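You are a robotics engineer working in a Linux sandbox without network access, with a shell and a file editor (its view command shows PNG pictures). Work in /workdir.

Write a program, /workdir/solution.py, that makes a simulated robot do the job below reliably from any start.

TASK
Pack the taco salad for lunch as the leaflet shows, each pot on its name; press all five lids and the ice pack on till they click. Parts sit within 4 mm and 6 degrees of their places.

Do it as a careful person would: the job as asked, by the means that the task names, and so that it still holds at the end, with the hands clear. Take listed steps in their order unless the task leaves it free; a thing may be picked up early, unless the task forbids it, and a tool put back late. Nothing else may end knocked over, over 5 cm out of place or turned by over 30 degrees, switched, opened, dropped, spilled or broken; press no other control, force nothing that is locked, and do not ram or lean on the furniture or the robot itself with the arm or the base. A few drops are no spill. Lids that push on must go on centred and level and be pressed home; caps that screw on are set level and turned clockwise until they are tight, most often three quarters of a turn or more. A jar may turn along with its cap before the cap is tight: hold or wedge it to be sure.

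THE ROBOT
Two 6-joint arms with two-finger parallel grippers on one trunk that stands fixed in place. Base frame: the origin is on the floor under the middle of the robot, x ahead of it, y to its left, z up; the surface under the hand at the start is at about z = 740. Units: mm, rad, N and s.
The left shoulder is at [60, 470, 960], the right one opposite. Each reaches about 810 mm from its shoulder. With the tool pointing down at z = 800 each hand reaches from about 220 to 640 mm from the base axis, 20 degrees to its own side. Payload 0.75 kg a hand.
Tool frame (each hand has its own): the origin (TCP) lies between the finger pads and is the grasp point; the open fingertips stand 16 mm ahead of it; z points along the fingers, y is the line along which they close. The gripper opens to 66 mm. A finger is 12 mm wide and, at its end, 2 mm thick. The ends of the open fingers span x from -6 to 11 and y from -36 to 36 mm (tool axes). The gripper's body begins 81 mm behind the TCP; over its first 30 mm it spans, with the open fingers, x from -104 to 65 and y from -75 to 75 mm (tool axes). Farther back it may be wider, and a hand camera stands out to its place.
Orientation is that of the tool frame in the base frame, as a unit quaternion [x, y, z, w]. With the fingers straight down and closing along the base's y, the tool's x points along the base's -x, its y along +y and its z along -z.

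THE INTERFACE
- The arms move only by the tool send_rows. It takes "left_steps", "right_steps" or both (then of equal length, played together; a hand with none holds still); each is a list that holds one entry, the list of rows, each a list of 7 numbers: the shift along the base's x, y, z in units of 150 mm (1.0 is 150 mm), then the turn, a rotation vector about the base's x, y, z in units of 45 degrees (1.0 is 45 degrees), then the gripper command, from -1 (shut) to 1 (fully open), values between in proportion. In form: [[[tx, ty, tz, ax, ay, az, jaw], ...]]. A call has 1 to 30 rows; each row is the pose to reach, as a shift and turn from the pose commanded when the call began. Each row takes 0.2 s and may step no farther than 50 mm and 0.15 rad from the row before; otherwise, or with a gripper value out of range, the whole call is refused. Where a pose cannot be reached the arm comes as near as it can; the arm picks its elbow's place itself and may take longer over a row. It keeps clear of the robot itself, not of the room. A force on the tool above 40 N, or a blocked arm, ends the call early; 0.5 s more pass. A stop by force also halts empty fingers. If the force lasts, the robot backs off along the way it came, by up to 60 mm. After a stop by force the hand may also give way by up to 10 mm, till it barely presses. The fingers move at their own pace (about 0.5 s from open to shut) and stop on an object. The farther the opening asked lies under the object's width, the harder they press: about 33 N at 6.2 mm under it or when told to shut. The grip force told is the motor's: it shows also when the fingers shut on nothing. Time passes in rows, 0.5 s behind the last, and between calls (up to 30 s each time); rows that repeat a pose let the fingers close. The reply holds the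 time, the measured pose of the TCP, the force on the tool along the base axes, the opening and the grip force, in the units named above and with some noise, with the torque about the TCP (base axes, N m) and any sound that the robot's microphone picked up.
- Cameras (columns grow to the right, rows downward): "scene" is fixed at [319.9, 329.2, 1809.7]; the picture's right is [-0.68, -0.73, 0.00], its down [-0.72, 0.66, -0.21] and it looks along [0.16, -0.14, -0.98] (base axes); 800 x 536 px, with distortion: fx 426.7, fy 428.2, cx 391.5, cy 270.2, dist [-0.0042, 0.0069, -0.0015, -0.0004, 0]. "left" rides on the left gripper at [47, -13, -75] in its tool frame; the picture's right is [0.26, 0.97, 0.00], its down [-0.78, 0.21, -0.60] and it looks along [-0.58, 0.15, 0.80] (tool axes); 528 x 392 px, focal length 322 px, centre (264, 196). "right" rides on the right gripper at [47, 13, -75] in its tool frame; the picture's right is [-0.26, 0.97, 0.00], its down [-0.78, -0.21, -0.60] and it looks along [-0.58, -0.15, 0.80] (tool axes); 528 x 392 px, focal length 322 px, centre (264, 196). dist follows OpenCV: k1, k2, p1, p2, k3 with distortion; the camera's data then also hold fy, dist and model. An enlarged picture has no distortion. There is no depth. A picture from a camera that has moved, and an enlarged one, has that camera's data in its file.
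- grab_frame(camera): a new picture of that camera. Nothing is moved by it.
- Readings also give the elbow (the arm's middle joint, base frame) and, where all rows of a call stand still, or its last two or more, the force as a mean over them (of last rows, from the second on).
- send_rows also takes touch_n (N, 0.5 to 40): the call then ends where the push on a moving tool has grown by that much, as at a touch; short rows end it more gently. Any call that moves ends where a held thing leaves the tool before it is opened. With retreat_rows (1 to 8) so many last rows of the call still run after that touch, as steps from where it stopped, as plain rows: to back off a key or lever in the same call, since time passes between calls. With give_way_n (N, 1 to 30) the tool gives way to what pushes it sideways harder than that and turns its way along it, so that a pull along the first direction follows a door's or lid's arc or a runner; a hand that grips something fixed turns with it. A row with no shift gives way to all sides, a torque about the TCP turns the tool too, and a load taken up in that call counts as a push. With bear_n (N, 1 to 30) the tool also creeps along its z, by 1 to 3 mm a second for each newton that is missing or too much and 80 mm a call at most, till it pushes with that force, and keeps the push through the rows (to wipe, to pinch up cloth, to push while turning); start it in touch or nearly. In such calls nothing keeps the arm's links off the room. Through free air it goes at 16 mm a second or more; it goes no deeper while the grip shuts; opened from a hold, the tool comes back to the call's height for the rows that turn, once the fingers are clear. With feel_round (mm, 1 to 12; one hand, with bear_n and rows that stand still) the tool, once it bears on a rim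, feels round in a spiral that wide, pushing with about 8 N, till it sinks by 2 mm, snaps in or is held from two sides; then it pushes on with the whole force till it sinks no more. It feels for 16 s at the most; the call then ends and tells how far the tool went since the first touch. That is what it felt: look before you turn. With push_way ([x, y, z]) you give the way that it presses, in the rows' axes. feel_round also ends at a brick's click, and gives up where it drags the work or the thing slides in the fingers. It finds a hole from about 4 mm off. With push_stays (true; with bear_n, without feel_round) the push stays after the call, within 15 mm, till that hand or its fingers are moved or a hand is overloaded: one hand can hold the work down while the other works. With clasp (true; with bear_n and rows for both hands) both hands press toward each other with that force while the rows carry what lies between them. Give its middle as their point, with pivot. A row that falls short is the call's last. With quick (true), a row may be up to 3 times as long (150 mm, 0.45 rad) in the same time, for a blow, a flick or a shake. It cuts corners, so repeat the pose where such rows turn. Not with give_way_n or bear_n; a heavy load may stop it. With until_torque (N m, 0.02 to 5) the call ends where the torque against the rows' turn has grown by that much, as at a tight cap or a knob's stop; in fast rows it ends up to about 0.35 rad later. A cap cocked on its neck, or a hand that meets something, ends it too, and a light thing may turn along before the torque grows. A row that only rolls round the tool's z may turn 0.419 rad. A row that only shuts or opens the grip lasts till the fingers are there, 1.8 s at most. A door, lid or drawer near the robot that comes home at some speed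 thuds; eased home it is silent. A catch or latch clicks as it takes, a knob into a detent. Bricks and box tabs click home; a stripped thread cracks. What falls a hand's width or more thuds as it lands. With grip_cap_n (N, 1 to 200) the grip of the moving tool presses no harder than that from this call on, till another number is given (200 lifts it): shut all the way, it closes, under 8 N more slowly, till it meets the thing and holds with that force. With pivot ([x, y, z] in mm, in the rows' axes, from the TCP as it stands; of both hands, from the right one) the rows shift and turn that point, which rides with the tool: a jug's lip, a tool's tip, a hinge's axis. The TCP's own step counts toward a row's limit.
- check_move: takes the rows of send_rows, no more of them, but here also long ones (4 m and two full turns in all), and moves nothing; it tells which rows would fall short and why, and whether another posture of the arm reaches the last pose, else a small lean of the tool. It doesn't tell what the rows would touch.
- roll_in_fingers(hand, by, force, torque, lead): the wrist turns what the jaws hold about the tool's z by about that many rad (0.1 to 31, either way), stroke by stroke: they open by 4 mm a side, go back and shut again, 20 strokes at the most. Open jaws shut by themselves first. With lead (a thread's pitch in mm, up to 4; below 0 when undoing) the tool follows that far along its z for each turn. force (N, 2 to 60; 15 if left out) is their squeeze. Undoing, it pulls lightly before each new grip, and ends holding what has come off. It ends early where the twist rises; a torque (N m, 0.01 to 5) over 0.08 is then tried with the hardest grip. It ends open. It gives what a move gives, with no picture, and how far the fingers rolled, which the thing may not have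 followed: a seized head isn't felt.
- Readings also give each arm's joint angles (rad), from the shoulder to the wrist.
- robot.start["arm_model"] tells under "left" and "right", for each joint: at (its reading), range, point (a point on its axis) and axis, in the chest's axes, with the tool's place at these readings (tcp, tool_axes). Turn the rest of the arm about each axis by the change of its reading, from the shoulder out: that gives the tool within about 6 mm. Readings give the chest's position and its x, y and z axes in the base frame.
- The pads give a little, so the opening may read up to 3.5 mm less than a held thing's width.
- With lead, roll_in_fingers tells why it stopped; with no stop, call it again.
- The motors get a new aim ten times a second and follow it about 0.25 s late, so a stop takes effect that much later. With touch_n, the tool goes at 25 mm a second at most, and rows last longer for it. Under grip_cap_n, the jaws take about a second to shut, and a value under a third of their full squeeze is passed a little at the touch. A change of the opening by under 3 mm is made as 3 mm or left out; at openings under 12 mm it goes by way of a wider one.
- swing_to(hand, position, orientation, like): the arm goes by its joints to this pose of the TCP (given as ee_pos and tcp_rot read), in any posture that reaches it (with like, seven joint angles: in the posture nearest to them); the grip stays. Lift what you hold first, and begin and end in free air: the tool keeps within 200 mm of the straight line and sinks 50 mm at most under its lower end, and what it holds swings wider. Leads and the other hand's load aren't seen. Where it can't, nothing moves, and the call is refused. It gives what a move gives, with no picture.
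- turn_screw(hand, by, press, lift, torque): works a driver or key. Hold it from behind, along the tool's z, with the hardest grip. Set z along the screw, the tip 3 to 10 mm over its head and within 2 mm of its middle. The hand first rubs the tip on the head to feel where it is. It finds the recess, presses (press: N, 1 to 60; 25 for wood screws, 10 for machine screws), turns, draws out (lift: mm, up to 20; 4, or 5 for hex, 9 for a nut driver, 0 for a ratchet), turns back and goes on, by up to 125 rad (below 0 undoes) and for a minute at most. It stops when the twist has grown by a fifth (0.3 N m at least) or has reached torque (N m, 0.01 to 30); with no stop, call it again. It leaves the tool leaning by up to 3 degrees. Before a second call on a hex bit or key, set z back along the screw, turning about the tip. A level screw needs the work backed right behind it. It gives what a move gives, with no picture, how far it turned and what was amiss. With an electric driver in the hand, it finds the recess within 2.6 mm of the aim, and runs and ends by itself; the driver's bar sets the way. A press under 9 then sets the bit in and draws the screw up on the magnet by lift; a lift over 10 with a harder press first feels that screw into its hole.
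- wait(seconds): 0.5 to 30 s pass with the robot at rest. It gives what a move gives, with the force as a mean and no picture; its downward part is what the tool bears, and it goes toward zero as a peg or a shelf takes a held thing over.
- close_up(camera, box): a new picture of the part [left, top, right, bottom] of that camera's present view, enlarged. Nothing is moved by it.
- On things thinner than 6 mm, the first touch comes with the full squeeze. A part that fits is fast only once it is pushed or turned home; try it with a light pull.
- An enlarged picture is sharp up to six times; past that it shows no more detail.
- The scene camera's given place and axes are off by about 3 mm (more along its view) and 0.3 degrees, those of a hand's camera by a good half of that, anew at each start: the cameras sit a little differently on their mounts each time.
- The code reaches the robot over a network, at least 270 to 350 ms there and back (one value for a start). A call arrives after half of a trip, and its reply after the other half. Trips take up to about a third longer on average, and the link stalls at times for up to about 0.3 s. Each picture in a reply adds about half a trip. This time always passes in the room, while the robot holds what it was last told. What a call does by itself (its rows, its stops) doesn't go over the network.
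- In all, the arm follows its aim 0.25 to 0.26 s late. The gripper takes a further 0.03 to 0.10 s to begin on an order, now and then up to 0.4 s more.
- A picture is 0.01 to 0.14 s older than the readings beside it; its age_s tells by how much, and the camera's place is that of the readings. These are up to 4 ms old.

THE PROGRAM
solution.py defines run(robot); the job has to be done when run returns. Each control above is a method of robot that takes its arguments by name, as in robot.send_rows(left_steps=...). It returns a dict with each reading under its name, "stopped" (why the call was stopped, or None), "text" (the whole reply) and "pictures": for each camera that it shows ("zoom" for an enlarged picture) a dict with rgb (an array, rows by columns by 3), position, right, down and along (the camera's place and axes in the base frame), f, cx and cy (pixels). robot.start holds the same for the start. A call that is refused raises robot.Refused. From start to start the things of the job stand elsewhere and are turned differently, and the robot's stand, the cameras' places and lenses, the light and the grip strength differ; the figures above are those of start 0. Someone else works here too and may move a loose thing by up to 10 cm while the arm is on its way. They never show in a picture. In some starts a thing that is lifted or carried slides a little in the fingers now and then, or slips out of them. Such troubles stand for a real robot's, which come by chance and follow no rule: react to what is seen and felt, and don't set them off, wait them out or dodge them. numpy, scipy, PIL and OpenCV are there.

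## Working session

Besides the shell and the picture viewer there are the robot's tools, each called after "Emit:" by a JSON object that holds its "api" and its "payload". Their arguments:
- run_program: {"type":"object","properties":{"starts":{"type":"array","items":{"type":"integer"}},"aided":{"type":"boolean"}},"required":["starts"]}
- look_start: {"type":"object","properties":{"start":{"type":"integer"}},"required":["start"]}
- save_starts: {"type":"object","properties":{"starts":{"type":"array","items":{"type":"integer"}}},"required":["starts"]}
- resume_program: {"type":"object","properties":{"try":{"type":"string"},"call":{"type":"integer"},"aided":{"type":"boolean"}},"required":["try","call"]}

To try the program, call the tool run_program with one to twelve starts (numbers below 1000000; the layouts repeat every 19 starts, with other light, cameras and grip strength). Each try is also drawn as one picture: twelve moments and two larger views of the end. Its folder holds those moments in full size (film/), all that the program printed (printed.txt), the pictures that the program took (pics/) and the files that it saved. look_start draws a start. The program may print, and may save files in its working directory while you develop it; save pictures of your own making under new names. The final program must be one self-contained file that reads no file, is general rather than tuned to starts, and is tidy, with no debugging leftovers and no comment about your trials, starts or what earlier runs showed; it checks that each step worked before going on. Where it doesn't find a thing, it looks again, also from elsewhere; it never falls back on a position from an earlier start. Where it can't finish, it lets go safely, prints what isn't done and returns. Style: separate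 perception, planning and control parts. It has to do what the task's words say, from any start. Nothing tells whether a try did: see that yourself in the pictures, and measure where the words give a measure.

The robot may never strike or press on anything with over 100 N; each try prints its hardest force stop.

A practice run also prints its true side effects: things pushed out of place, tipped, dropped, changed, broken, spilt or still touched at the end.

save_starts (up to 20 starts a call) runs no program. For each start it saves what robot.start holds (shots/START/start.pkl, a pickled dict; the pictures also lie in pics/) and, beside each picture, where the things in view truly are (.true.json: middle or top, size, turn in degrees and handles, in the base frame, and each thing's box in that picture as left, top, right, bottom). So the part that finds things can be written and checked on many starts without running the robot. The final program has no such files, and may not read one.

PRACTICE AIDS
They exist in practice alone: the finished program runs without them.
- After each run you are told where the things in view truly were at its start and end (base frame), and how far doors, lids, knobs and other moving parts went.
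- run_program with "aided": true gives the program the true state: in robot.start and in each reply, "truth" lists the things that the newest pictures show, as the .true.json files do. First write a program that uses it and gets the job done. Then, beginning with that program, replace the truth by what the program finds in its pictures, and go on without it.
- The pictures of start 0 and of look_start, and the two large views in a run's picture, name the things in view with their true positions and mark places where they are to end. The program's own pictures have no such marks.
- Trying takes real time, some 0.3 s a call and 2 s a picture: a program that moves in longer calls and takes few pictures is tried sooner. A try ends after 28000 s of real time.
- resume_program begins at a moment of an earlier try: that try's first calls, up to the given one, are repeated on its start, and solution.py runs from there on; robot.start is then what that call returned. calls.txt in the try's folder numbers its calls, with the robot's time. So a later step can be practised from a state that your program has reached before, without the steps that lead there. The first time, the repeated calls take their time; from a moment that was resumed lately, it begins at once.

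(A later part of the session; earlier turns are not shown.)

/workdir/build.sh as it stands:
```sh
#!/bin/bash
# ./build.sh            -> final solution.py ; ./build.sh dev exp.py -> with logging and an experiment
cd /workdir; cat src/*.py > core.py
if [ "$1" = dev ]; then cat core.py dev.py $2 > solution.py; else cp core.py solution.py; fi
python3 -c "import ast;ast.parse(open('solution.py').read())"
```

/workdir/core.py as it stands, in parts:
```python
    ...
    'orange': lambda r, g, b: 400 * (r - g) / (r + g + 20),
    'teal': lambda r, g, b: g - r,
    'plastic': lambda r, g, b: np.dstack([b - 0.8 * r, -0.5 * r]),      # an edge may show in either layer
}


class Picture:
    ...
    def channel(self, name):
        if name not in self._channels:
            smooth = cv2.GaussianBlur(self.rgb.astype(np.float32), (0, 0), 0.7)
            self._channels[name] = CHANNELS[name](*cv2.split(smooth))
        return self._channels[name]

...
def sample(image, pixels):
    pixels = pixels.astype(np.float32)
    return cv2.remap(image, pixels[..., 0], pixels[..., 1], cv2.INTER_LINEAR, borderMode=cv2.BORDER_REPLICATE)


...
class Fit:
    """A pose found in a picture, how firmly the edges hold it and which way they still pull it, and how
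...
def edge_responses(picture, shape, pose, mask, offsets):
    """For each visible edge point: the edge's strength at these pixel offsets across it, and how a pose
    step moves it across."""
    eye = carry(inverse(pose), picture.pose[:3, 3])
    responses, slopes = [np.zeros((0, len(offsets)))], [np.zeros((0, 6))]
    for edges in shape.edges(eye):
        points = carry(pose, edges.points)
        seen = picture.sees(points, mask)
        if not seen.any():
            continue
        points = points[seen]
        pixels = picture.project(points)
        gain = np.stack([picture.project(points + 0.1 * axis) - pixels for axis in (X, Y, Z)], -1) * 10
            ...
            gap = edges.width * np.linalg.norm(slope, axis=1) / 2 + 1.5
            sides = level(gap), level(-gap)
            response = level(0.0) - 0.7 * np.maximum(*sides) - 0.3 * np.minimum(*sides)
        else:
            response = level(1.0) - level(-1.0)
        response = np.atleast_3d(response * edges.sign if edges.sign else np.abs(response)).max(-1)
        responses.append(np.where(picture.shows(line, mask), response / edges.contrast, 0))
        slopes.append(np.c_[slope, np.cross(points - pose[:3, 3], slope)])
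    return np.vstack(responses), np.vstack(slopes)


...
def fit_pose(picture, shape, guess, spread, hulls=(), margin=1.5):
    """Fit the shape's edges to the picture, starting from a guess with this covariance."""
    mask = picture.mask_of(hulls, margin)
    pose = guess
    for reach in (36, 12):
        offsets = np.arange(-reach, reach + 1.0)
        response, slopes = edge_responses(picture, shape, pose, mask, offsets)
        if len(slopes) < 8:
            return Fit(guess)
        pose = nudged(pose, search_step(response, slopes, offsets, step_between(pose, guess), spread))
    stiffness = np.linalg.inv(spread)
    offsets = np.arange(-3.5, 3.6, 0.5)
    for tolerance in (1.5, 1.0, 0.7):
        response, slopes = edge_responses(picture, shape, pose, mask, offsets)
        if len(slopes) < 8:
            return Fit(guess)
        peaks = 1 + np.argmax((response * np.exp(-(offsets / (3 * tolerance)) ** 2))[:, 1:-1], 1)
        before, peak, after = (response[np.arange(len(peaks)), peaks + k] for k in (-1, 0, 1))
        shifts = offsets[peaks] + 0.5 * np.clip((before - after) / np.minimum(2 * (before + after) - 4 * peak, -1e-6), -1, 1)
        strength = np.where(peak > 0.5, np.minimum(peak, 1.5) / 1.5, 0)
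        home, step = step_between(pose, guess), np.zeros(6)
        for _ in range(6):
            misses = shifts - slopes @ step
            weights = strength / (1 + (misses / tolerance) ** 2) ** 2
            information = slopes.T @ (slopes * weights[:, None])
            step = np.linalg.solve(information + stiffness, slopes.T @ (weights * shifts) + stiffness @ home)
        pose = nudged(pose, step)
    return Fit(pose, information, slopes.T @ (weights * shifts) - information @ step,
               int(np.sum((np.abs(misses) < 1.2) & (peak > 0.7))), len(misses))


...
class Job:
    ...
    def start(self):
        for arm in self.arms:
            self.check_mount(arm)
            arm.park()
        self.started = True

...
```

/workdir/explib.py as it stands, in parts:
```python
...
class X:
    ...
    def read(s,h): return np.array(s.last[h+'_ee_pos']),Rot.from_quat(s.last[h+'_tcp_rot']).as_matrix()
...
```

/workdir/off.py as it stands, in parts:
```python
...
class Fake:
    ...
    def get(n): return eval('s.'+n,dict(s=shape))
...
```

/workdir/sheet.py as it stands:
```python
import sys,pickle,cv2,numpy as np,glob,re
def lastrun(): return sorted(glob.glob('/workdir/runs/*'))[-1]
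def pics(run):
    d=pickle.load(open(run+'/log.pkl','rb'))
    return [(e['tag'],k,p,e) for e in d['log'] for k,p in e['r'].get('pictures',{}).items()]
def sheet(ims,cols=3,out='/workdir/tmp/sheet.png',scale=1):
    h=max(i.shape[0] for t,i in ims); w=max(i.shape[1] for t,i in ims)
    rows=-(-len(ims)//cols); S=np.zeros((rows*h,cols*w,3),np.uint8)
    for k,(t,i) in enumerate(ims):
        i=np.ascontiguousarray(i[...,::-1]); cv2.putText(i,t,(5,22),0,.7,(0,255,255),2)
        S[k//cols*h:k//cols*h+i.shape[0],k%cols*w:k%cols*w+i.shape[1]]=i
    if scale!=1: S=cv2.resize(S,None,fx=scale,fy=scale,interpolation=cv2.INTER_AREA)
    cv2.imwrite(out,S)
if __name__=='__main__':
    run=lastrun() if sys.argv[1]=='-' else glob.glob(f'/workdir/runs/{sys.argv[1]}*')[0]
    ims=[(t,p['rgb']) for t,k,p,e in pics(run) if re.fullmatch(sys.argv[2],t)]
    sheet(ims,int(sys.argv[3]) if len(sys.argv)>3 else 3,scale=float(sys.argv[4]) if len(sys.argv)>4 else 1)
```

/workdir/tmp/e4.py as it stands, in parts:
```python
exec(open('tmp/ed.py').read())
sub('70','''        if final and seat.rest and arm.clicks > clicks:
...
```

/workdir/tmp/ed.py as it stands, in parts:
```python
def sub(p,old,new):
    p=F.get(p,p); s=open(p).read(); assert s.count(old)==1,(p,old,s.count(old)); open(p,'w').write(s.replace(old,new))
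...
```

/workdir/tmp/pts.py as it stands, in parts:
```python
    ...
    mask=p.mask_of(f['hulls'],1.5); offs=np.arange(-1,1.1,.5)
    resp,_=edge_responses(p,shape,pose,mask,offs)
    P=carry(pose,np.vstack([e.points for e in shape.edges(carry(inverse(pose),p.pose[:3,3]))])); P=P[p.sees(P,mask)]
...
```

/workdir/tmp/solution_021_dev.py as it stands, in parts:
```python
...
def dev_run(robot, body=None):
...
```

```bash
cd /workdir && python3 - <<'E'
import glob, numpy as np, re
from PIL import Image
rows={}
for d in glob.glob('runs/*_start*')+glob.glob('shots/*'):
    s=int(re.findall(r'(\d+)$',d)[0])
    for side in ('left','right'):
        fs=glob.glob(d+f'/pics/000_{side}.png')
        if fs:
            a=np.asarray(Image.open(fs[0]).convert('RGB')).astype(float)
            rows[(s,side)]=((a[...,0]>=250).mean(),(a.min(-1)>=248).mean(),np.median(a[...,1]))
L=sorted(rows.items(),key=lambda kv:-kv[1][0])
print(len(L))
for k,v in L[:24]: print(k,np.round(v,2))
print([ (k,np.round(v,2)) for k,v in L if k[0]==161])
print('darkest'); 
for k,v in sorted(rows.items(),key=lambda kv:kv[1][2])[:6]: print(k,np.round(v,2))
a=np.asarray(Image.open('runs/033_start161/pics/401_left.png').convert('RGB'))
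np.set_printoptions(linewidth=220)
print(a[77,168:182].T); print(a[77,262:276].T); print(a[22:34,222].T); print(a[120:134,222].T)
im=Image.new('RGB',(1500,1000))
for i,(n,c) in enumerate([('401',(221,77)),('412',(212,110)),('555',(296,88)),('374',(258,100)),('360',(259,100)),('385',(255,103))]):
    p=Image.open(f'runs/033_start161/pics/{n}_left.png').convert('RGB').crop((c[0]-62,c[1]-62,c[0]+63,c[1]+63))
    q=np.asarray(p).astype(float); q=np.clip((q-175)*255/80,0,255).astype(np.uint8)
    im.paste(Image.fromarray(q).resize((500,500),Image.NEAREST),((i%3)*500,(i//3)*500))
im.save('tmp/sheet.png')
E
```

```text
234
(161, 'left') [6.50e-01 1.70e-01 2.54e+02]
(122, 'left') [4.90e-01 1.00e-01 2.02e+02]
(57, 'left') [2.60e-01 5.00e-02 1.74e+02]
(106, 'right') [2.30e-01 6.00e-02 1.78e+02]
(131, 'right') [1.80e-01 2.00e-02 1.61e+02]
(37, 'right') [1.40e-01 2.00e-02 1.47e+02]
(127, 'right') [1.40e-01 3.00e-02 1.58e+02]
(4, 'right') [1.00e-01 3.00e-02 1.54e+02]
(106, 'left') [9.00e-02 1.00e-02 1.62e+02]
(25, 'left') [9.00e-02 0.00e+00 1.53e+02]
(104, 'right') [9.00e-02 4.00e-02 1.48e+02]
(88, 'left') [9.00e-02 1.00e-02 1.51e+02]
(20, 'left') [8.00e-02 0.00e+00 1.56e+02]
(69, 'left') [8.00e-02 1.00e-02 1.42e+02]
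(9, 'right') [8.00e-02 0.00e+00 1.39e+02]
(39, 'right') [8.00e-02 2.00e-02 1.51e+02]
(77, 'left') [8.00e-02 0.00e+00 1.43e+02]
(19, 'right') [7.00e-02 0.00e+00 1.49e+02]
(148, 'right') [7.00e-02 0.00e+00 1.49e+02]
(27, 'left') [7.00e-02 1.00e-02 1.41e+02]
(50, 'left') [6.00e-02 0.00e+00 1.58e+02]
(60, 'left') [6.0e-02 1.0e-02 1.4e+02]
(17, 'left') [6.00e-02 4.00e-02 1.57e+02]
(160, 'right') [6.00e-02 0.00e+00 1.52e+02]
[((161, 'left'), array([6.50e-01, 1.70e-01, 2.54e+02])), ((161, 'right'), array([2.00e-02, 0.00e+00, 1.43e+02]))]
darkest
(2, 'left') [ 0.  0. 94.]
(137, 'right') [ 0.  0. 96.]
(69, 'right') [ 0.  0. 98.]
(114, 'left') [ 0.  0. 99.]
(90, 'right') [ 0.  0. 99.]
(3, 'left') [  0.   0. 100.]
[[253 253 254 242 234 232 206 255 255 253 254 255 255 255]
 [254 254 254 243 234 233 209 255 255 253 253 255 254 255]
 [252 254 253 242 234 233 209 255 255 253 254 255 254 254]]
[[255 255 255 254 254 255 180 205 209 217 229 242 254 252]
 [255 255 255 255 255 255 181 206 210 217 229 242 254 251]
 [255 255 255 254 254 255 183 209 211 218 230 242 253 251]]
[[239 236 218 217 223 212 215 255 255 255 254 255]
 [239 235 218 218 224 213 215 254 255 255 255 255]
 [239 236 220 219 224 213 212 247 246 251 253 255]]
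[[254 254 255 255 255 255 255 200 237 234 246 249 248 255]
 [254 255 255 255 255 255 255 200 237 235 246 249 248 255]
 [254 255 255 255 255 255 255 202 238 236 246 249 247 255]]
```

View /workdir/tmp/sheet.png

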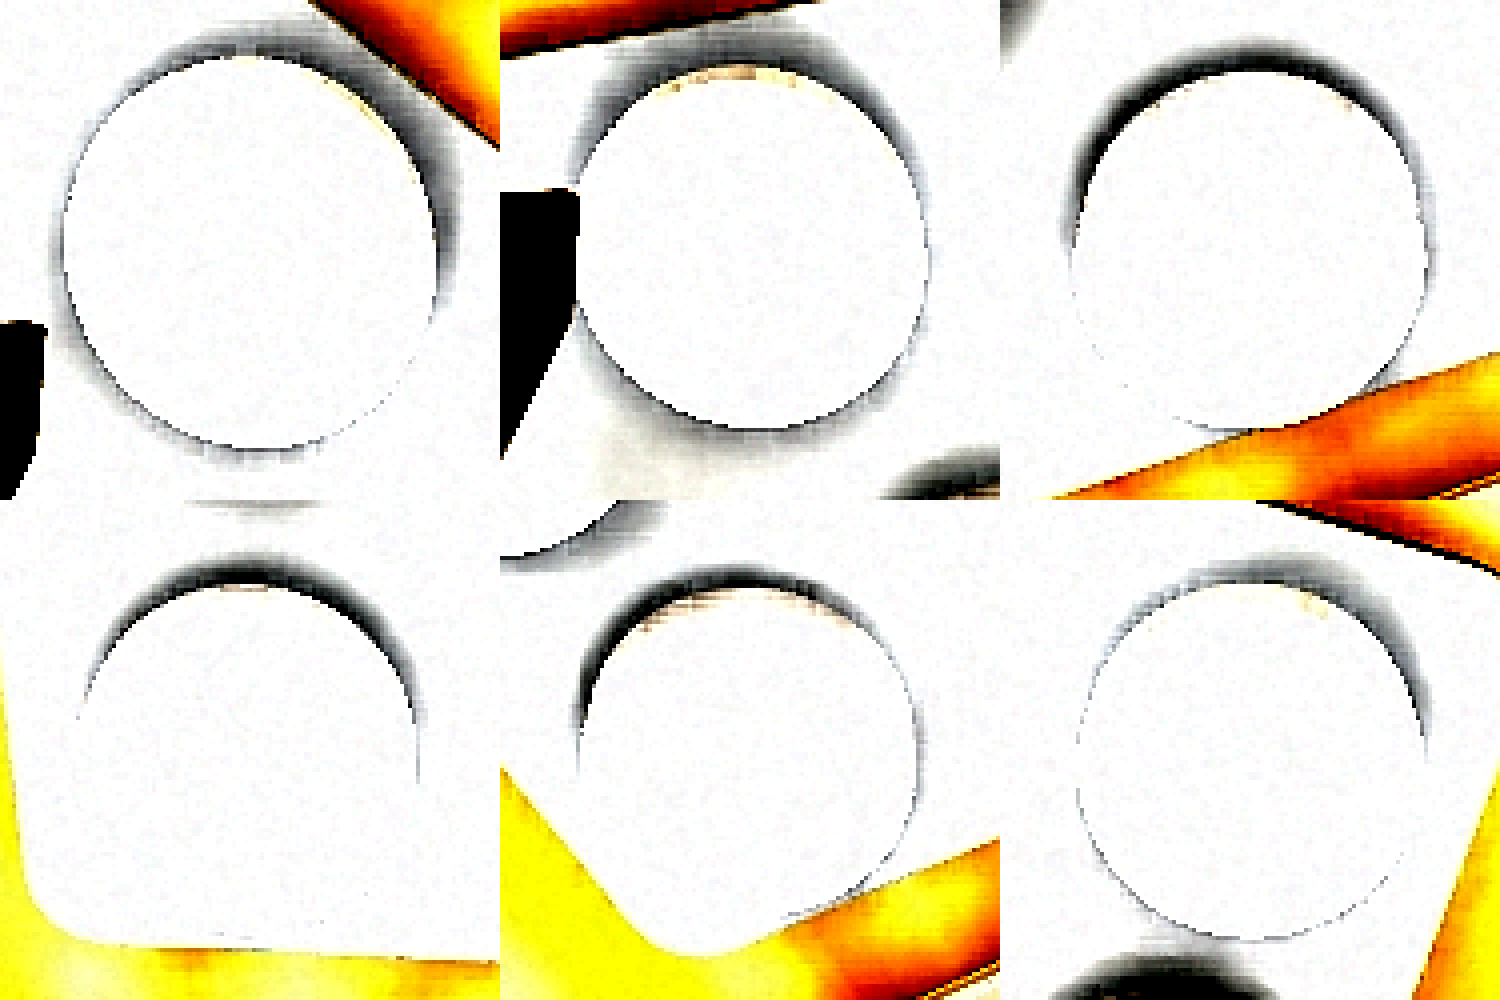

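```bash
cd /workdir && cat src/60_planning.py
```

```text
# =====================================================================================================
# Planning: how to hold each part, which arm carries it, and where there is room
# =====================================================================================================

LEANS = np.arange(-18, 43, 6) * DEG
MOST_LEAN = 54 * DEG
EASY_REACH = 575.0          # from the shoulder to the wrist
HAND_LENGTH = 200.0         # from the wrist to the TCP
RELAY_COST, MISHAP_COST = 6.0, 4.0
FLOOR_ALLOWANCE = 4.0       # the fingertips may come that much nearer to the table and the boards than to other things
TUB_RIM = Tub().contour(Tub.height, Tub.wall / 2, 8)[0]


def lean_cost(lean):
    return (lean / (22 * DEG)) ** 2 + (lean / (28 * DEG)) ** 6 + 2 * (lean < 0)


@dataclass
class Handle:
    """A place where the fingers can take a part, in the part's frame."""
    point: tuple            # the fingers' middle line passes through it
    low: float              # the height of the fingertips
    width: float
    opening: float          # of the fingers as they come and go
    squeeze: float
    headings: tuple = (0.0,)
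    most_lean: float = 37 * DEG
    cost: float = 0.0

    def grips(self):
        for lean, heading in itertools.product(LEANS[LEANS <= self.most_lean], self.headings):
            rotation = hand_rotation(heading, lean)
            tip = self.point + rotation[:, 2] * (self.point[2] - self.low - 5 * abs(np.sin(lean))) / np.cos(lean)
            yield Grip(self, pose_of(tip - rotation @ FINGER_END, rotation), self.cost + lean_cost(lean))


@dataclass
class Grip:
    handle: Handle
    hand: np.ndarray        # the hand's pose in the part's frame
    cost: float

    def turned(self, yaw):
        return replace(self, hand=spin(yaw) @ self.hand)


SIDEWAYS = (np.pi / 2, -np.pi / 2)
HANDLES = {
    Holder: [Handle((0, 0, 26), 4.5, 11.4, 28, 200, most_lean=19 * DEG),
             Handle((-22, 0, 26), 20.5, 6, 22, 200, SIDEWAYS, cost=1)],
    Pot: [Handle((0, 0, 34), 26, 46, 58, 14)],
    PotLid: [Handle((0, 0, 7), 2, 53.3, 64, 20)],
    Fork: [Handle((-8, 0, 7), 1.5, 11, 24, 20, (0, np.pi))],
    IcePack: [Handle((0, 0, 15), 9, 46, 60, 200)],
    TubLid: [Handle((0, 0, 17), 12.5, 53.3, 66, 200),
             Handle((-35, 0, 17), 12.5, 53.3, 66, 200, cost=2)]
    + [Handle((-57, y, 17), 12.5, 3, 24, 200, SIDEWAYS, 43 * DEG, cost=4 + abs(y) / 5) for y in (0, -12, 12)],
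    Tub: [Handle((x, -78.5, 82), 72, 3, 24, 200, (0, np.pi), cost=abs(x) / 40) for x in (-60, -30, 0, 30, 60)]
    + [Handle((-98.5, y, 82), 72, 3, 24, 200, SIDEWAYS, cost=abs(y) / 40) for y in (-45, 0, 45)],
}


TUMBLING_GRIPS = [Grip(HANDLES[Pot][0], pose_of(Z * Pot.height / 2, hand_rotation(0, side * lean * DEG)) @ pose_of(7 * Z - FINGER_END), 0)
                  for lean in (45, 40, 50, 90, 70, 110, 135, 130, 140) for side in (1, -1)]


@dataclass
class Carry:
    """An arm takes a part with a grip and sets it down, turned by so much from the target."""
    part: Part
    arm: Arm
    grip: Grip
    target: np.ndarray
    turn: float
    cost: float


def clearance(hand, opening, obstacles):
    points = carry(hand, hand_points(opening))
    near = [part for part in obstacles if apart(part.pose, hand) < 150 + np.hypot(*part.shape.half)]
    gaps = [points[:, 2] - TABLE + FLOOR_ALLOWANCE]
    gaps += [part.distance(points) + FLOOR_ALLOWANCE * isinstance(part.shape, Board) for part in near]
    for rim in [carry(inverse(hand) @ part.pose, TUB_RIM) for part in near if isinstance(part.shape, Tub)]:
        gaps += [box_distance(rim, half, 0, z, middle) for half, z, middle in hand_boxes(opening)]
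    return np.concatenate(gaps).min()


def pose_cost(arm, hand, opening, obstacles):
    """How awkward and how cramped it is for the hand to come down to this pose."""
    if np.linalg.norm(hand[:3, 3] - HAND_LENGTH * hand[:3, 2] - arm.chain.shoulder) > 630 or hand[2, 2] > -np.cos(MOST_LEAN):
        return np.inf
    strain = arm.strain(raised(hand, 45)) + (hand[2, 1] / 0.2) ** 2
    if strain == np.inf or arm.strain(hand) == np.inf:
        return np.inf
    strain += MISHAP_COST * sum(np.linalg.norm(step_between(hand, pose) / np.repeat([25, 20 * DEG], 3)) < 1 for pose in arm.mishaps)
    room = clearance(hand, opening, obstacles)
    return strain + max(6 - room, 0) ** 2 / 12 + 5 * max(-room, 0) if room > -3 else np.inf


def easiest_turn(arm, pose, grip, turns, obstacles):
    return min((pose_cost(arm, pose @ grip.turned(yaw).hand, grip.handle.opening, obstacles), yaw) for yaw in turns)


class CarryPlanner:
    """Plans carries of one part among these obstacles."""

    def __init__(self, part, obstacles, grips=None):
        self.part, self.shape, self.obstacles = part, part.shape, obstacles
        self.grips = grips or sorted((grip for handle in HANDLES[type(self.shape)] for grip in handle.grips()), key=lambda grip: grip.cost)
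        self.known = {}

    def end(self, arm, pose, grip):
        key = arm.side, pose.tobytes(), id(grip)
            self.known[key] = easiest_turn(arm, pose, grip, self.shape.turns, self.obstacles)

    def plan(self, arms, source, target, limit=np.inf):
        """The easiest way for one of these arms to take the part from the source to the target, or None."""
        best = None
        for grip, arm in itertools.product(self.grips, arms):
            if grip.cost >= limit:
                break
            taking, first = self.end(arm, source, grip)
            if grip.cost + taking < limit:
                setting, second = self.end(arm, target, grip)
                if grip.cost + taking + setting < limit:
                    limit = grip.cost + taking + setting
                    best = Carry(self.part, arm, grip.turned(first), target, second - first, limit)
        return best

    def plan_relay(self, arms, target, bounds, limit):
        """A carry to a stop on the way, from which the part can be taken with a better grip or by the
        other arm; or None."""
        source, round_part = self.part.pose, len(self.shape.turns) > 2
        giver = min(arms, key=lambda arm: np.linalg.norm(arm.chain.shoulder - source[:3, 3]))
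        tub, options = next(other.pose for other in self.obstacles if isinstance(other.shape, Tub)), []
        for yaw in [0.0] if round_part else np.arange(0, 2 * np.pi / len(self.shape.turns), 15 * DEG):
            places = resting_places(self.shape, yaw, self.obstacles, bounds)
            places = places[np.linalg.norm(places - source[:3, 3], axis=1) > 15]
            for taker in arms:
                costs = (reach_cost(giver, places) + reach_cost(taker, places, None if round_part else yaw)
                         + sum(cramping(arm, places, tub[:2, 3], yaw_of(tub)) for arm in (giver, taker))
                         + reach_cost(taker, target[:2, 3]) + np.linalg.norm(places - target[:3, 3], axis=1) / 400)
                options += [(costs[k], taker, flat_pose(places[k], yaw)) for k in np.argsort(costs)[:40:5]]
        best, tried = None, 0
        for _, taker, stop in sorted(options, key=lambda option: option[0]):
            a_little_farther = pose_of(5 * unit(stop[:3, 3] - taker.chain.shoulder)) @ stop
            second = self.plan([taker], a_little_farther, target, limit)
            first = second and self.plan([giver], source, stop, limit - second.cost)
            if first:
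                best, limit = first, first.cost + second.cost
            tried += best is not None
            if tried > (5 if round_part else 25):
                break
        return best


def plan_righting(arms, pot, obstacles, bounds):
    """A carry that stands a toppled pot up, or else lays it on its side so that the next one can; or None."""
    planner, places = CarryPlanner(pot, obstacles, TUMBLING_GRIPS), resting_places(pot.shape, 0, obstacles, bounds)
    room = footprint_room(pot.shape, places[:, :2], 0, [other for other in obstacles if not isinstance(other.shape, Board)])
    room = np.minimum(room, np.minimum(places[:, :2] - bounds[0], bounds[1] - places[:, :2]).min(1))
    costs = np.minimum(*(reach_cost(arm, places) for arm in arms)) + (np.maximum(90 - room, 0) / 25) ** 2
    best, limit = None, np.inf
    for place in places[np.argsort(costs)[:300:50]]:
        upright = pot.shape.pose_at(place, 0)
        direct = planner.plan(arms, pot.pose, upright, limit)
        if direct:
            best, limit = direct, direct.cost
        for stop in (pot.shape.pose_at(place, 1, heading) for heading in np.arange(0, 360, 30) * DEG):
            second = planner.plan(arms, stop, upright, limit - RELAY_COST)
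            first = second and planner.plan(arms, pot.pose, stop, limit - RELAY_COST - second.cost)
            if first:
                best, limit = first, first.cost + second.cost + RELAY_COST
    return best


def plan_poke(arms, point, obstacles):
    """The arm, and the turn of its hand, to touch this point from above with the shut fingertips."""
    options = []
    for grip, arm in itertools.product(Handle(Z, 0, 0, 0, 0).grips(), arms):
        cost, yaw = easiest_turn(arm, pose_of(point), grip, Pot.turns, obstacles)
        options.append((cost + grip.cost + 3 * arm.parked, arm, grip.turned(yaw).hand[:3, :3]))
    cost, arm, rotation = min(options, key=lambda option: option[0])
    if cost == np.inf:
        raise Trouble('no hand can get at the place to press')
    return arm, rotation


def places_near(shape, source, obstacles, bounds):
    """Poses at which the part could lie, the nearest to the source first."""
    options = []
    for swivel in np.array([0] if len(shape.turns) > 2 else [0, 30, -30, 60, -60, 90]) * DEG:
        places = resting_places(shape, yaw_of(source) + swivel, obstacles, bounds)
        costs = np.linalg.norm(places - source[:3, 3], axis=1) + 30 * abs(swivel)
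        options += [(costs[k], flat_pose(places[k], yaw_of(source) + swivel)) for k in np.argsort(costs)[:300:5]]
    return [place for _, place in sorted(options, key=lambda option: option[0])]


def plan_rest(arm, source, obstacles, bounds):
    """A place where the arm can lay down its load as it holds it: where it took it, or near there."""
    load = arm.load
    grip = replace(arm.grip, hand=inverse(load.local))
    things = [part for part in obstacles if not isinstance(part.shape, Board)]
    fit_source = toppled(source) or (tilt_of(source) < 3 * DEG and source[2, 3] < TABLE + 10
                                     and footprint_room(load.shape, source[None, :2, 3], yaw_of(source), things)[0] > -2)
    for place in [settled(source)] * int(fit_source) + places_near(load.shape, source, obstacles, bounds):
        cost, yaw = easiest_turn(arm, place, grip, load.shape.turns, obstacles)
        if cost < 15:
            return place @ spin(yaw)
    raise Trouble(f'there is no place to lay down the {load.name}')


def footprint_room(shape, places, yaw, obstacles):
    """For each place, the least gap between the part's outline and these things, seen from above."""
    edge = carry(spin(yaw), np.vstack([shape.contour(0, spacing=12)[0], shape.contour(0, min(shape.half) / 2, 25)[0]]))
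    room = np.full(len(places), np.inf)
    for other in obstacles:
        local = carry(inverse(levelled(other.pose)), np.c_[places, np.zeros(len(places))][:, None] + edge)
        room = np.minimum(room, outline_distance(local, other.shape.half, other.shape.corner).min(1))
    return room


def known_table(parts, front):
    """The corners of the stretch of table that the things on it, and its front edge if seen, show to be there."""
    points = np.vstack([carry(part.pose, part.shape.contour(0)[0]) for part in parts])[:, :2]
    return np.minimum(points.min(0), [front + 12 if front else np.inf, np.inf]), points.max(0)


def places_on_table(shape, yaw, bounds, spacing):
    extent = np.abs(turn(Z * yaw)[:2, :2]) @ shape.half
    return np.array(list(itertools.product(*(np.arange(low, high, spacing) for low, high in zip(bounds[0] + extent, bounds[1] - extent)))))


def reach_cost(arm, places, heading=None):
    """A quick guess at the cost of the lean that it takes to reach these places: along this line, or any."""
    ways = places[..., :2] - arm.chain.shoulder[:2]
    distance = np.linalg.norm(ways, axis=-1)
    along = distance if heading is None else np.abs(ways @ [np.cos(heading), np.sin(heading)])
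    spare = EASY_REACH ** 2 - distance ** 2 + along ** 2
    shift = along - np.sign(spare) * np.sqrt(np.abs(spare))
    return lean_cost(np.clip(shift, 0, None) / HAND_LENGTH * 1.15) + (np.maximum(distance - 500, 0) / 100) ** 2


def cramping(arm, places, tub_place, tub_yaw):
    """A quick guess at the cost of the tub's being in the way of a hand that leans to these places."""
    body = places[..., :2] + 35 * unit(arm.chain.shoulder[:2] - places[..., :2])
    gap = outline_distance((body - tub_place) @ turn(Z * tub_yaw)[:2, :2], Tub.half, Tub.corner)
    return (np.maximum(90 - gap, 0) / 10) ** 2


def plan_tub_place(arms, tub, obstacles, bounds):
    """Where to draw the tub so that the left arm works in it at ease, the right one can either work in it
    too or hand things over beside it, and the long parts can be got at."""
    long_parts = np.reshape([other.pose[:2, 3] for other in obstacles if isinstance(other.shape, (Fork, IcePack))], (-1, 2))
    stops = resting_places(PotLid(), 0, [other for other in obstacles if not isinstance(other.shape, (Pot, Holder))], bounds)
    stops = stops[sum(reach_cost(arm, stops) for arm in arms) < 10][::3]

    def awkwardness(places, yaw):
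        wells = places[:, None] + Holder.wells @ turn(Z * yaw)[:2, :2].T
        left, right = (np.c_[reach_cost(arm, wells), np.tile(reach_cost(arm, places, yaw), (3, 1)).T] for arm in arms)
        handing = sum(reach_cost(arm, stops) + cramping(arm, stops, places[:, None], yaw) for arm in arms).min(1, initial=100)
        taking = np.minimum(*(cramping(arm, long_parts, places[:, None], yaw) + reach_cost(arm, long_parts) for arm in arms))
        return left[:, :5].sum(1) + np.minimum(right, left + RELAY_COST + 1 + handing[:, None]).sum(1) + taking.sum(1)

    here, heading = tub.pose[:2, 3], yaw_of(tub.pose)
    margin = min(14, footprint_room(tub.shape, here[None], heading, obstacles)[0] - 0.5)
    best, least = None, awkwardness(here[None], heading)[0] - 3
    for swivel in np.arange(-48, 49, 12) * DEG:
        places = places_on_table(tub.shape, heading + swivel, bounds, 12)
        places = places[np.linalg.norm(places - here, axis=1) < 260]
        room = footprint_room(tub.shape, places, heading + swivel, obstacles)
        for share in np.linspace(0.1, 0.9, 7):
            way = footprint_room(tub.shape, here + share * (places - here), heading + share * swivel, obstacles)
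            room = np.where(way < margin, -1, room)
        costs = (awkwardness(places, heading + swivel) + np.linalg.norm(places - here, axis=1) / 200 + abs(swivel) * 3
                 + (np.maximum(30 - room, 0) / 15) ** 2 + np.where(room < 14, np.inf, 0))
        if len(costs) and costs.min() < least:
            best, least = flat_pose([*places[np.argmin(costs)], tub.pose[2, 3]], heading + swivel), costs.min()
    return best


def resting_places(shape, yaw, obstacles, bounds):
    """Free places, with their height, where the part would lie flat on the table or on a board."""
    boards = [other for other in obstacles if isinstance(other.shape, Board)]
    places = places_on_table(shape, yaw, bounds, max(shape.half[0] / 7, 7))
    found = [np.c_[places, np.full(len(places), TABLE)][footprint_room(shape, places, yaw, boards) > 5]]
    edge = carry(spin(yaw), shape.contour(0, spacing=8)[0])
    extents = edge @ outline(1, 1, 1, 0, spacing=0.5)[1].T
    for board in boards:
        grid = itertools.product(*(np.arange(-half, half, max(shape.half[0] / 7, 7)) for half in board.shape.half), [0])
        places = carry(flat_pose([*board.pose[:2, 3], TABLE], yaw_of(board.pose)), list(grid))
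        borne = board.distance(places[:, None] + edge) < -3
        steady = np.where(borne[..., None], extents, -np.inf).max(1).min(1) > 0.7 * min(shape.half)
        found.append(places[steady & (borne.all(1) | isinstance(shape, TubLid))] + Z * Board.height)
    places = np.vstack(found)
    return places[footprint_room(shape, places[:, :2], yaw, [other for other in obstacles if other not in boards]) > 12]


@dataclass(eq=False)
class Seat:
    """Where a part belongs on its base. Heights are counted from there."""
    part: Part
    base: Part
    offset: tuple           # in the base's frame
    landmark: Part          # the large part that is measured to find the seat
    entry: float            # the height at which the part meets the base if it is off centre
    rest: float = 0.0       # the height at which it lies till it is pressed; 0 if it is not to be pressed
    slack: float = 4.0      # the most by which it may be found higher than that
    play: float = 0.3       # how far it can shift in the seat
    tolerance: float = 3.5  # the most by which it may be found aside
    presses: int = 0        # how many more times it may be pressed; none once it has clicked
    clicks: int = 0         # how many clicks had been heard before it was set on

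    @property
    def pose(self):
        return self.base.pose @ pose_of(self.offset)

    @property
    def misfit(self):
        """How far the part is from its seat: sideways, above its resting height, and turned."""
        pose = inverse(self.pose) @ self.part.pose
        height = carry(pose, self.part.shape.contour(0)[0] / 2)[:, 2].max() - self.rest
        turned = 0 if len(self.part.shape.turns) > 2 else wrapped(yaw_of(pose), 2 * np.pi / len(self.part.shape.turns))
        return np.linalg.norm(pose[:2, 3]), height, np.hypot(tilt_of(pose), turned)

    @property
    def ideal(self):
        """The pose that agrees best with the part's estimate, among those that it can have in the seat."""
        pose = inverse(self.pose) @ self.part.pose
        place = [*np.clip(pose[:2, 3], -self.play, self.play), self.rest if self.presses else 0]
        return self.pose @ flat_pose(place, yaw_of(pose))


def plan_holder_seat(world):
    return Seat(world.holder, world.tub, (0, 0, Tub.ledge), world.tub, Tub.height - Tub.ledge, slack=6, play=1.5)


def plan_filling(world, names):
    """The seats that follow the holder's, in the leaflet's order. The lids are shared out from left to right."""
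    holder, tub = world.holder, world.tub
    pots = [Seat(world.pots[name], holder, (*well, Holder.label_z), holder, Holder.ring_top - Holder.label_z)
            for name, well in zip(names, Holder.wells)]
    pairs = zip(sorted(pots, key=lambda seat: -seat.pose[1, 3]), sorted(world.lids, key=lambda lid: -lid.pose[1, 3]))
    lids = [Seat(lid, pot.part, (0, 0, Pot.height - 9), holder, 9, rest=1, slack=3) for pot, lid in pairs]
    return [*pots, *lids,
            Seat(world.fork, holder, (0.5, 0, Holder.cradle_floor), holder, 12, play=3, tolerance=2.5),
            Seat(world.tub_lid, tub, (0, 0, Tub.height - 9), tub, 9, rest=1),
            Seat(world.ice, world.tub_lid, (0, 0, TubLid.frame_floor), world.tub_lid, 9.5, rest=7, slack=4.5)]


def plan_clearing(arms, seat, obstacles, bounds):
    """A carry that takes a small loose part off the stop which the seat's part needs, or None."""
    part = seat.part
    for blocker in [other for other in obstacles if other.base is None and not other.shape.large]:
        others = [other for other in obstacles if other is not blocker]
        relay = CarryPlanner(part, others).plan_relay(arms, seat.pose, bounds, np.inf)
        if relay:
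            reserved = Part('stop', Shape())
            reserved.local, reserved.shape.half = relay.target, np.add(part.shape.half, 10)
            planner = CarryPlanner(blocker, others + [part])
            places = places_near(blocker.shape, blocker.pose, others + [part, reserved], bounds)
            plan = next(filter(None, (planner.plan(arms, blocker.pose, place, 10) for place in places)), None)
            if plan:
                return plan
    return None


def plan_carry(arms, seat, obstacles, bounds):
    """The next carry on the way to filling this seat, or None; and whether it ends there."""
    if isinstance(seat.part.shape, Pot) and toppled(seat.part.pose):
        return plan_righting(arms, seat.part, obstacles, bounds), False
    planner = CarryPlanner(seat.part, obstacles)
    direct = planner.plan(arms, seat.part.pose, seat.pose)
    limit = direct.cost - RELAY_COST if direct else np.inf
    plan = limit > 2 and planner.plan_relay(arms, seat.pose, bounds, limit) or direct or plan_clearing(arms, seat, obstacles, bounds)
    return plan, plan is direct
```

```bash
cd /workdir && sed -n 1,228p src/20_shapes.py; grep -n "edge_responses" -r src
```

```text
# =====================================================================================================
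# The parts and the hand: their sizes and the edges that a camera sees of them.
# A part's frame lies in the middle of its underside, with x along its length.
# =====================================================================================================

TABLE = 740.0
HAND_CAMERA = {
    'left': pose_of([47, -12.6, -75], orthonormal([[0.2569, -0.7759, -0.5761], [0.9664, 0.2061, 0.1534], [0, -0.5962, 0.8028]])),
    'right': pose_of([47, 12.6, -75], orthonormal([[-0.2569, -0.7759, -0.5761], [0.9664, -0.2061, -0.1534], [0, -0.5962, 0.8028]])),
}
FILLINGS = {                                # their colours, seen openly and through the pot's wall
    'MINCE': ((-0.59, 0.2, 0.29), (0, -0.14, -0.4)),
    'BEANS': ((-0.87, 0.32, -0.2), (-0.1, -0.19, -0.48)),
    'TOMATO': ((-0.62, 0.81, 0.2), (0.05, 0.12, -0.43)),
    'CHEESE': ((-0.06, 0.04, 0.69), (0.2, -0.12, -0.22)),
}
FINGER_END = np.array([3.5, 0, 16.0])       # the middle between the fingertips, in the tool frame


@dataclass
class Edges:
    """Points on an edge. The sign tells whether the channel rises or falls outward (0: either); with a
    width the edge is a thin line, and the sign tells whether it is light or dark."""
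    points: np.ndarray
    outward: np.ndarray
    along: np.ndarray
    channel: str
    sign: int
    contrast: float
    width: float = 0.0

    def where(self, keep):
        return replace(self, points=self.points[keep], outward=self.outward[keep], along=self.along[keep])


def level_edges(contour, keep, *look):
    points, outward = contour
    keep = np.broadcast_to(keep, len(points))
    return Edges(points[keep], outward[keep], np.cross(Z, outward[keep]), *look)


def straight_edges(start, end, outward, count, *look):
    start, end = np.array(start, float), np.array(end, float)
    points = start + (end - start) * ((np.arange(count) + 0.5) / count)[:, None]
    return Edges(points, np.tile(outward, (count, 1)), np.tile(unit(end - start), (count, 1)), *look)


def facing(contour, eye):
    """The cosine between a wall's outward normal and the way to the eye."""
    return np.sum(unit(eye - contour[0]) * contour[1], 1)


def side_edges(radius, low, high, eye, count, *look):
    """The two sides of an upright cylinder, as the eye sees them."""
    distance = np.hypot(*eye[:2])
    if distance < 1.3 * radius:
        return []
    angles = np.arctan2(eye[1], eye[0]) + np.arccos(radius / distance) * np.array([1, -1])
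    return [straight_edges(radius * normal + Z * low, radius * normal + Z * high, normal, count, *look)
            for normal in np.c_[np.cos(angles), np.sin(angles), [0, 0]]]


def rounded_edges(half, height, radius, centre, spacing, eye, *look):
    """The outline of a box with rounded edges, as the eye sees it."""
    edges = []
    for z, up in ((height - radius, 1), (radius, -1)):
        points, outward = outline(half[0] - radius, half[1] - radius, 0, z, centre, spacing)
        grazing = unit(np.cross(np.cross(Z, outward), eye - points))
        grazing *= np.sign(np.sum(grazing * outward, 1))[:, None]
        edges.append(level_edges((points + radius * grazing, outward), up * grazing[:, 2] > 0, *look))
    return edges


def finger_hulls(opening):
    blade = [[x, y, z] for z, xs, ys in ((16, (-1.5, 8.5), (1, 3)), (-24, (-9.5, 16.5), (1, 18))) for x in xs for y in ys]
    root = [[x, y, z] for z, xs, ys in ((-24, (-9.5, 16.5), (3, 18)), (-50, (-14, 17), (3, 27))) for x in xs for y in ys]
    carriage = [[x, y, z] for x, z in ((22, -38), (21, -55), (-20, -38), (-20, -55), (13, -28)) for y in (7, 65)]
    return [(np.array(hull) + Y * opening / 2) * [1, side, 1] for side in (1, -1) for hull in (blade, root, carriage)]


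def hand_boxes(opening):
    """The fingers' carriage, the camera and the body, in the tool frame: half sizes, front face and middle."""
    return [((21, opening / 2 + 42), -34, (0, 0)), ((19, 35), -66, (49, 0)), ((84.5, 75), -81, (-19.5, 0))]


@cache
def hand_points(opening):
    """Points on the outside of the hand, in the tool frame."""
    blades = [[3.5 + x * (6 + 0.19 * up), side * (opening / 2 + y * (2 + 0.41 * up)), 16 - up]
              for up in np.arange(0, 45, 2.0) for x in (-1, 0, 1) for y in (0, 1) for side in (1, -1)]
    return np.vstack([blades, *(outline(*half, 3, z, middle, 12)[0] for half, z, middle in hand_boxes(opening))])


class Fingers:
    """The open fingers, in the tool frame."""

    def __init__(self, opening):
        self.half = opening / 2

    def edges(self, eye):
        edges = []
        for side in (1, -1):
            y = side * self.half
            edges += [straight_edges([-1.45, y, 16], [8.4, y, 16], -side * Y, 6, 'light', 1, 20),
                      straight_edges([-1.45, y, 16], [-9.85, y, -24], -X - side * Y, 14, 'light', 1, 20),
                      straight_edges([8.4, y + side * 1.3, 16], [16.6, y + side * 18.15, -24], X + Z, 14, 'light', 1, 20)]
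        return edges


def outline_distance(points, half, corner):
    """The signed distance from a rounded rectangle, seen from above."""
    beyond = np.abs(points[..., :2]) - half + corner
    return np.linalg.norm(np.maximum(beyond, 0), axis=-1) + np.minimum(beyond.max(-1), 0) - corner


def box_distance(points, half, corner, height, centre=(0, 0), wall=None):
    """The signed distance from an upright box with rounded corners, or from its wall alone."""
    sideways = outline_distance(points[..., :2] - centre, half, corner)
    if wall:
        sideways = np.abs(sideways + wall / 2) - wall / 2
    above = points[..., 2] - height
    return np.hypot(np.maximum(sideways, 0), np.maximum(above, 0)) + np.minimum(np.maximum(sideways, above), 0)


class Shape:
    """A part, bounded by a rounded box."""
    half = (0.0, 0.0)
    corner = 0.0
    height = 0.0
    turns = (0.0, np.pi)            # the turns about z that leave it looking the same
    colour = None                   # against the table: log brightness, log red / green, log green / blue
    sheen = None                    # its colour where the light glances off it, if that differs much
    large = False                   # a large part lies flat on the table itself
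    least_match = 1.0               # of colour and edges together, out of 2, for it to count as found
    least_points = 25               # of its edges, likewise

    @property
    def face(self):
        """The half sizes, the corner radius and the height of the patch that shows its colour from above."""
        return self.half, self.corner, self.height

    def guesses(self, pose):
        """The poses from which to start a fit where the part's colour shows at this one, and their covariance."""
        return [pose @ spin(yaw) for yaw in (0, np.pi)[:1 + (len(self.turns) <= 2)]], spread_of(5, 2, 0.2, 3)

    def contour(self, z, inset=0.0, spacing=5.0):
        return outline(self.half[0] - inset, self.half[1] - inset, max(self.corner - inset, 0), z, spacing=spacing)

    def distance(self, points):
        return box_distance(points, self.half, self.corner, self.height)

    def hulls(self, pose):
        return [carry(pose, np.vstack([self.contour(z, spacing=8)[0] for z in (0, self.height)]))]

    def silhouette(self, eye, *look, spacing=5.0):
        """The outline against the background: the top edge on the far side, the bottom one on the near."""
        top, bottom = self.contour(self.height, spacing=spacing), self.contour(0, spacing=spacing)
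        return [level_edges(top, facing(top, eye) < 0, *look), level_edges(bottom, facing(bottom, eye) >= 0, *look)]


class Holder(Shape):
    """The labels read along x."""
    half, corner, height = (95.5, 75.5), 10.5, 2.2
    colour, large = (-0.62, -0.25, -0.44), True
    wells = np.array([[-55, 42], [55, 42], [-55, -42], [55, -42]], float)
    ring_inner, ring_outer, ring_top = 23.5, 26.9, 11.6
    label_half, label_shift, label_z = (21.2, 7.8), 3.0, 2.8
    bar_half, bar_top = (19.0, 5.7), 19.0
    post_x, post_half, cradle_floor, post_top = 22.0, (3.0, 10.5), 30.0, 37.5

    def shows_in_well(self, points, well, eye):
        """Whether the eye sees these points of a label over the ring round it."""
        over_ring = points + (eye - points) * (self.ring_top - self.label_z) / (eye[2] - self.label_z)
        return np.linalg.norm(over_ring[..., :2] - well, axis=-1) < self.ring_inner - 1

    def edges(self, eye):
        edges = self.silhouette(eye, 'light', 1, 12, spacing=7)
        for well in self.wells:
            label = outline(*self.label_half, 0, self.label_z, well + [0, self.label_shift])
            inner = outline(*[self.ring_inner] * 3, self.ring_top, well, 7)
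            outer = outline(*[self.ring_outer] * 3, self.ring_top, well, 7)
            foot = outline(*[self.ring_outer] * 3, self.height, well, 7)
            edges += [level_edges(label, self.shows_in_well(label[0], well, eye), 'light', -1, 25),
                      level_edges(inner, facing(inner, eye) < -0.2, 'light', 1, 4),
                      level_edges(outer, facing(outer, eye) > 0.2, 'light', -1, 4),
                      level_edges(foot, facing(foot, eye) > 0.2, 'light', 1, 4)]
        return edges

    def distance(self, points):
        folded = np.concatenate([np.abs(points[..., :2]), points[..., 2:]], -1)
        return np.min([super().distance(points), box_distance(points, self.bar_half, 0, self.bar_top),
                       box_distance(folded, self.post_half, 0, self.post_top, (self.post_x, 0)),
                       box_distance(folded, [self.ring_outer] * 2, self.ring_outer, self.ring_top, self.wells[1])], 0)


class TubLid(Shape):
    half, corner, height = (104.0, 84.0), 13.3, 11.1
    colour, sheen, large = (-0.37, 0.44, 0.82), (-0.17, 0.34, 0.25), True
    frame_half, frame_corner, frame_wall = (58.45, 26.65), 7.5, 3.0
    frame_floor, frame_top = 11.7, 21.2

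    def frame(self, z, inset=0.0):
        return outline(self.frame_half[0] - inset, self.frame_half[1] - inset, self.frame_corner - inset, z)

    def edges(self, eye):
        """The frame's walls show a deeper orange than the level faces."""
        top, outer = self.contour(self.height), self.frame(self.frame_top)
        edges = [*self.silhouette(eye, 'orange', -1, 15), level_edges(top, facing(top, eye) > 0.2, 'light', -1, 6),
                 level_edges(outer, facing(outer, eye) > 0.2, 'orange', 1, 8)]
        for z, sign in ((self.frame_top, -1), (self.frame_floor, 1)):
            inner = self.frame(z, self.frame_wall)
            edges.append(level_edges(inner, facing(inner, eye) < -0.2, 'orange', sign, 8))
        return edges

    def distance(self, points):
        frame = box_distance(points, self.frame_half, self.frame_corner, self.frame_top, wall=self.frame_wall)
        return np.minimum(super().distance(points), frame)


class FilledTubLid(TubLid):
    """With the ice pack in it, the frame's faint edges are too easily mistaken."""

    def edges(self, eye):
        return self.silhouette(eye, 'orange', -1, 15, spacing=4)


src/30_fitting.py:103:def edge_responses(picture, shape, pose, mask, offsets):
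src/30_fitting.py:165:        response, slopes = edge_responses(picture, shape, pose, mask, offsets)
src/30_fitting.py:172:        response, slopes = edge_responses(picture, shape, pose, mask, offsets)
```

```bash
cd /workdir && cat > tmp/e60.py <<'E'
exec(open('tmp/ed.py').read())
sub('30', "    'teal': lambda r, g, b: g - r,\n", "    'teal': lambda r, g, b: g - r,\n    'white': lambda r, g, b: np.minimum(np.minimum(r, g), b),\n")
sub('30', "      # an edge may show in either layer\n}\n", "      # an edge may show in either layer\n}\nBURNT_OUT = 230             # in a patch that is whiter than this, an edge may be there without showing\n")
sub('30', """    \"\"\"For each visible edge point: the edge's strength at these pixel offsets across it, and how a pose
    step moves it across.\"\"\"""", """    \"\"\"For each visible edge point: the edge's strength at these pixel offsets across it, how a pose
    step moves it across, and whether the picture is burnt out there.\"\"\"""")
sub('30', "responses, slopes = [np.zeros((0, len(offsets)))], [np.zeros((0, 6))]", "responses, slopes, burnt = [np.zeros((0, len(offsets)))], [np.zeros((0, 6))], [np.zeros(0, bool)]")
sub('30', "    return np.vstack(responses), np.vstack(slopes)\n", "        burnt.append(sample(picture.channel('white'), line).min(1) > BURNT_OUT)\n    return np.vstack(responses), np.vstack(slopes), np.concatenate(burnt)\n")
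sub('30', """        offsets = np.arange(-reach, reach + 1.0)
        response, slopes = edge""", """        offsets = np.arange(-reach, reach + 1.0)
        response, slopes, _ = edge""")
sub('30', """    for tolerance in (1.5, 1.0, 0.7):
        response, slopes = edge""", """    for tolerance in (1.5, 1.0, 0.7):
        response, slopes, burnt = edge""")
sub('30', """    return Fit(pose, information, slopes.T @ (weights * shifts) - information @ step,
               int(np.sum((np.abs(misses) < 1.2) & (peak > 0.7))), len(misses))""", """    found = (np.abs(misses) < 1.2) & (peak > 0.7)
    excused = 0.7 * np.sum(burnt & ~found)
    return Fit(pose, information, slopes.T @ (weights * shifts) - information @ step, int(found.sum()), int(len(found) - excused))""")
E
python3 tmp/e60.py && sed -i 's/resp,_=edge_responses/resp,_,_=edge_responses/' tmp/pts.py && grep -ln "edge_responses" *.py tmp/*.py; cat exp1.py; cat exp4.py; grep -n "mishaps" -B4 -A6 src/50_control.py | head -60; ./build.sh dev exp1.py
```

```text
core.py
off.py
solution.py
tmp/core_030.py
tmp/pts.py
tmp/solution_021_dev.py
tmp/t12.py
tmp/t22.py
tmp/t31.py
tmp/t41.py
tmp/t45.py
MOST_TROUBLES = 6
MOST_TROUBLES = 4
def run(robot):
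    global RESUME
    RESUME = ('026_start85', 718 if robot.start['time'] > 1400 else 538)
    dev_run(robot)
91-        self.trim, self.trim_gain = np.zeros(6), 0.7        # the pose step added to all commands, and how fast it is learnt
92-        self.mount = HAND_CAMERA[side]
93-        self.jaw = FULL_OPENING
94-        self.grip = self.load = None        # how the fingers are set on a part, and that part once it is lifted
95:        self.mishaps = []
96-        self.clicks = 0
97-        self.parked = False
98-        self.take(start)
99-        self.command = self.hand.reading
100-
101-    def take(self, reply):
--
131-        """If the work fails, the pose is noted, so that another way is preferred next time."""
132-        try:
133-            yield
134-        except Trouble:
135:            self.mishaps.append(pose)
136-            raise
137-
138-    def joints_for(self, pose, rounds=3):
139-        """The joint readings at which the hand truly has this pose, or None."""
140-        joints = self.chain.solve(pose)
141-        if joints is None:
```

```bash
cd /workdir && python3 - <<'E'
import glob, numpy as np, re
from PIL import Image
rows={}
for d in glob.glob('runs/*_start*')+glob.glob('shots/*'):
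    s=int(re.findall(r'(\d+)$',d)[0])
    for side in ('left','right','scene'):
        fs=glob.glob(d+f'/pics/000_{side}.png')
        if fs:
            a=np.asarray(Image.open(fs[0]).convert('RGB')).astype(float)
            w=(a[...,0]>a[...,2]*1.35)&(a[...,0]>120)&(a[...,1]>a[...,2]*1.15)&(a[...,1]>a[...,0]*.68)
            rows[(s,side)]=np.median(a[w],0) if w.sum()>500 else np.zeros(3)
for side in ('left','right','scene'):
    L=sorted([(v[2],v[1],k[0]) for k,v in rows.items() if k[1]==side]); print(side,len(L),'wood blue/green pct',[L[int(q*(len(L)-1))][:2] for q in (0,.1,.5,.9)],L[-5:])
E
cat > exp5.py <<'E'
MOST_TROUBLES = 6
class Glare:
    """Dev only: overexposes some cameras."""
    def __init__(s, robot):
        s.r, s.start, s.Refused, s.gain = robot, robot.start, robot.Refused, {}
        mode = int(abs(sum(robot.start['left_ee_pos'])) * 10) % 3
        for cam, shot in robot.start['pictures'].items():
            a = np.asarray(shot['rgb']).astype(float)
            w = (a[..., 0] > a[..., 2] * 1.35) & (a[..., 0] > 120) & (a[..., 1] > a[..., 2] * 1.15) & (a[..., 1] > a[..., 0] * .68)
            s.gain[cam] = float(np.clip((140 if cam == 'scene' else 165) / np.median(a[w][:, 2]), 1, 1.9)) if w.sum() > 500 else 1.6
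        if s.gain['left'] < 1.25: s.gain = dict.fromkeys(s.gain, 1.0)
        for cam in (('right', 'scene'), ('left',), ())[mode]: s.gain[cam] = 1.0
        print('gains', {k: round(v, 2) for k, v in s.gain.items()})
    def __getattr__(s, name):
        def call(**kw):
            r = getattr(s.r, name)(**kw)
            for cam, shot in (r.get('pictures') or {}).items():
                g = s.gain[kw['camera'] if cam == 'zoom' else cam]
                if g != 1: shot['rgb'] = np.clip(np.asarray(shot['rgb']) * g, 0, 255).astype(np.uint8)
            return r
        return call
def run(robot): dev_run(Glare(robot))
E
./build.sh dev exp5.py; sed -n 1,12p off.py; grep -n edge_responses off.py
```

```text
left 117 wood blue/green pct [(np.float64(60.0), np.float64(110.0)), (np.float64(73.0), np.float64(122.0)), (np.float64(84.0), np.float64(138.0)), (np.float64(105.0), np.float64(157.0))] [(np.float64(114.0), np.float64(176.0), 106), (np.float64(115.0), np.float64(169.0), 17), (np.float64(120.0), np.float64(193.0), 57), (np.float64(136.0), np.float64(213.0), 122), (np.float64(169.0), np.float64(254.0), 161)]
right 117 wood blue/green pct [(np.float64(64.0), np.float64(110.0)), (np.float64(69.0), np.float64(116.0)), (np.float64(84.0), np.float64(132.0)), (np.float64(101.0), np.float64(151.0))] [(np.float64(107.0), np.float64(159.0), 17), (np.float64(109.0), np.float64(165.0), 4), (np.float64(111.0), np.float64(167.0), 127), (np.float64(112.0), np.float64(174.0), 131), (np.float64(117.0), np.float64(186.0), 106)]
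scene 117 wood blue/green pct [(np.float64(60.0), np.float64(102.0)), (np.float64(67.0), np.float64(112.0)), (np.float64(79.0), np.float64(126.0)), (np.float64(100.0), np.float64(153.0))] [(np.float64(107.0), np.float64(154.0), 127), (np.float64(107.0), np.float64(159.0), 29), (np.float64(109.0), np.float64(165.0), 143), (np.float64(112.0), np.float64(166.0), 16), (np.float64(116.0), np.float64(199.0), 163)]
"offline use of core.py on logged pictures"
import pickle,glob,re,json,time,sys
from core import *
from sheet import sheet
np.set_printoptions(suppress=True,linewidth=200,precision=2,sign=' ')
class Fake:
    def __init__(s,start): s.start=start
def rundir(run): return (glob.glob(f'/workdir/runs/{run}') or glob.glob(f'/workdir/runs/{run[:3]}_start{run[4:]}') or glob.glob(f'/workdir/runs/{run}*'))[0]
def loadrun(run):
    d=pickle.load(open(rundir(run)+'/log.pkl','rb')); rb=Fake(d['start'])
    return d,{h:Arm(rb,h) for h in('left','right')}
def shots(d,pat):
43:            mask=pic.mask_of(hulls,1.5); offs=np.arange(-3,3.1,.25); resp,sl=edge_responses(pic,shape,f.pose,mask,offs)
```

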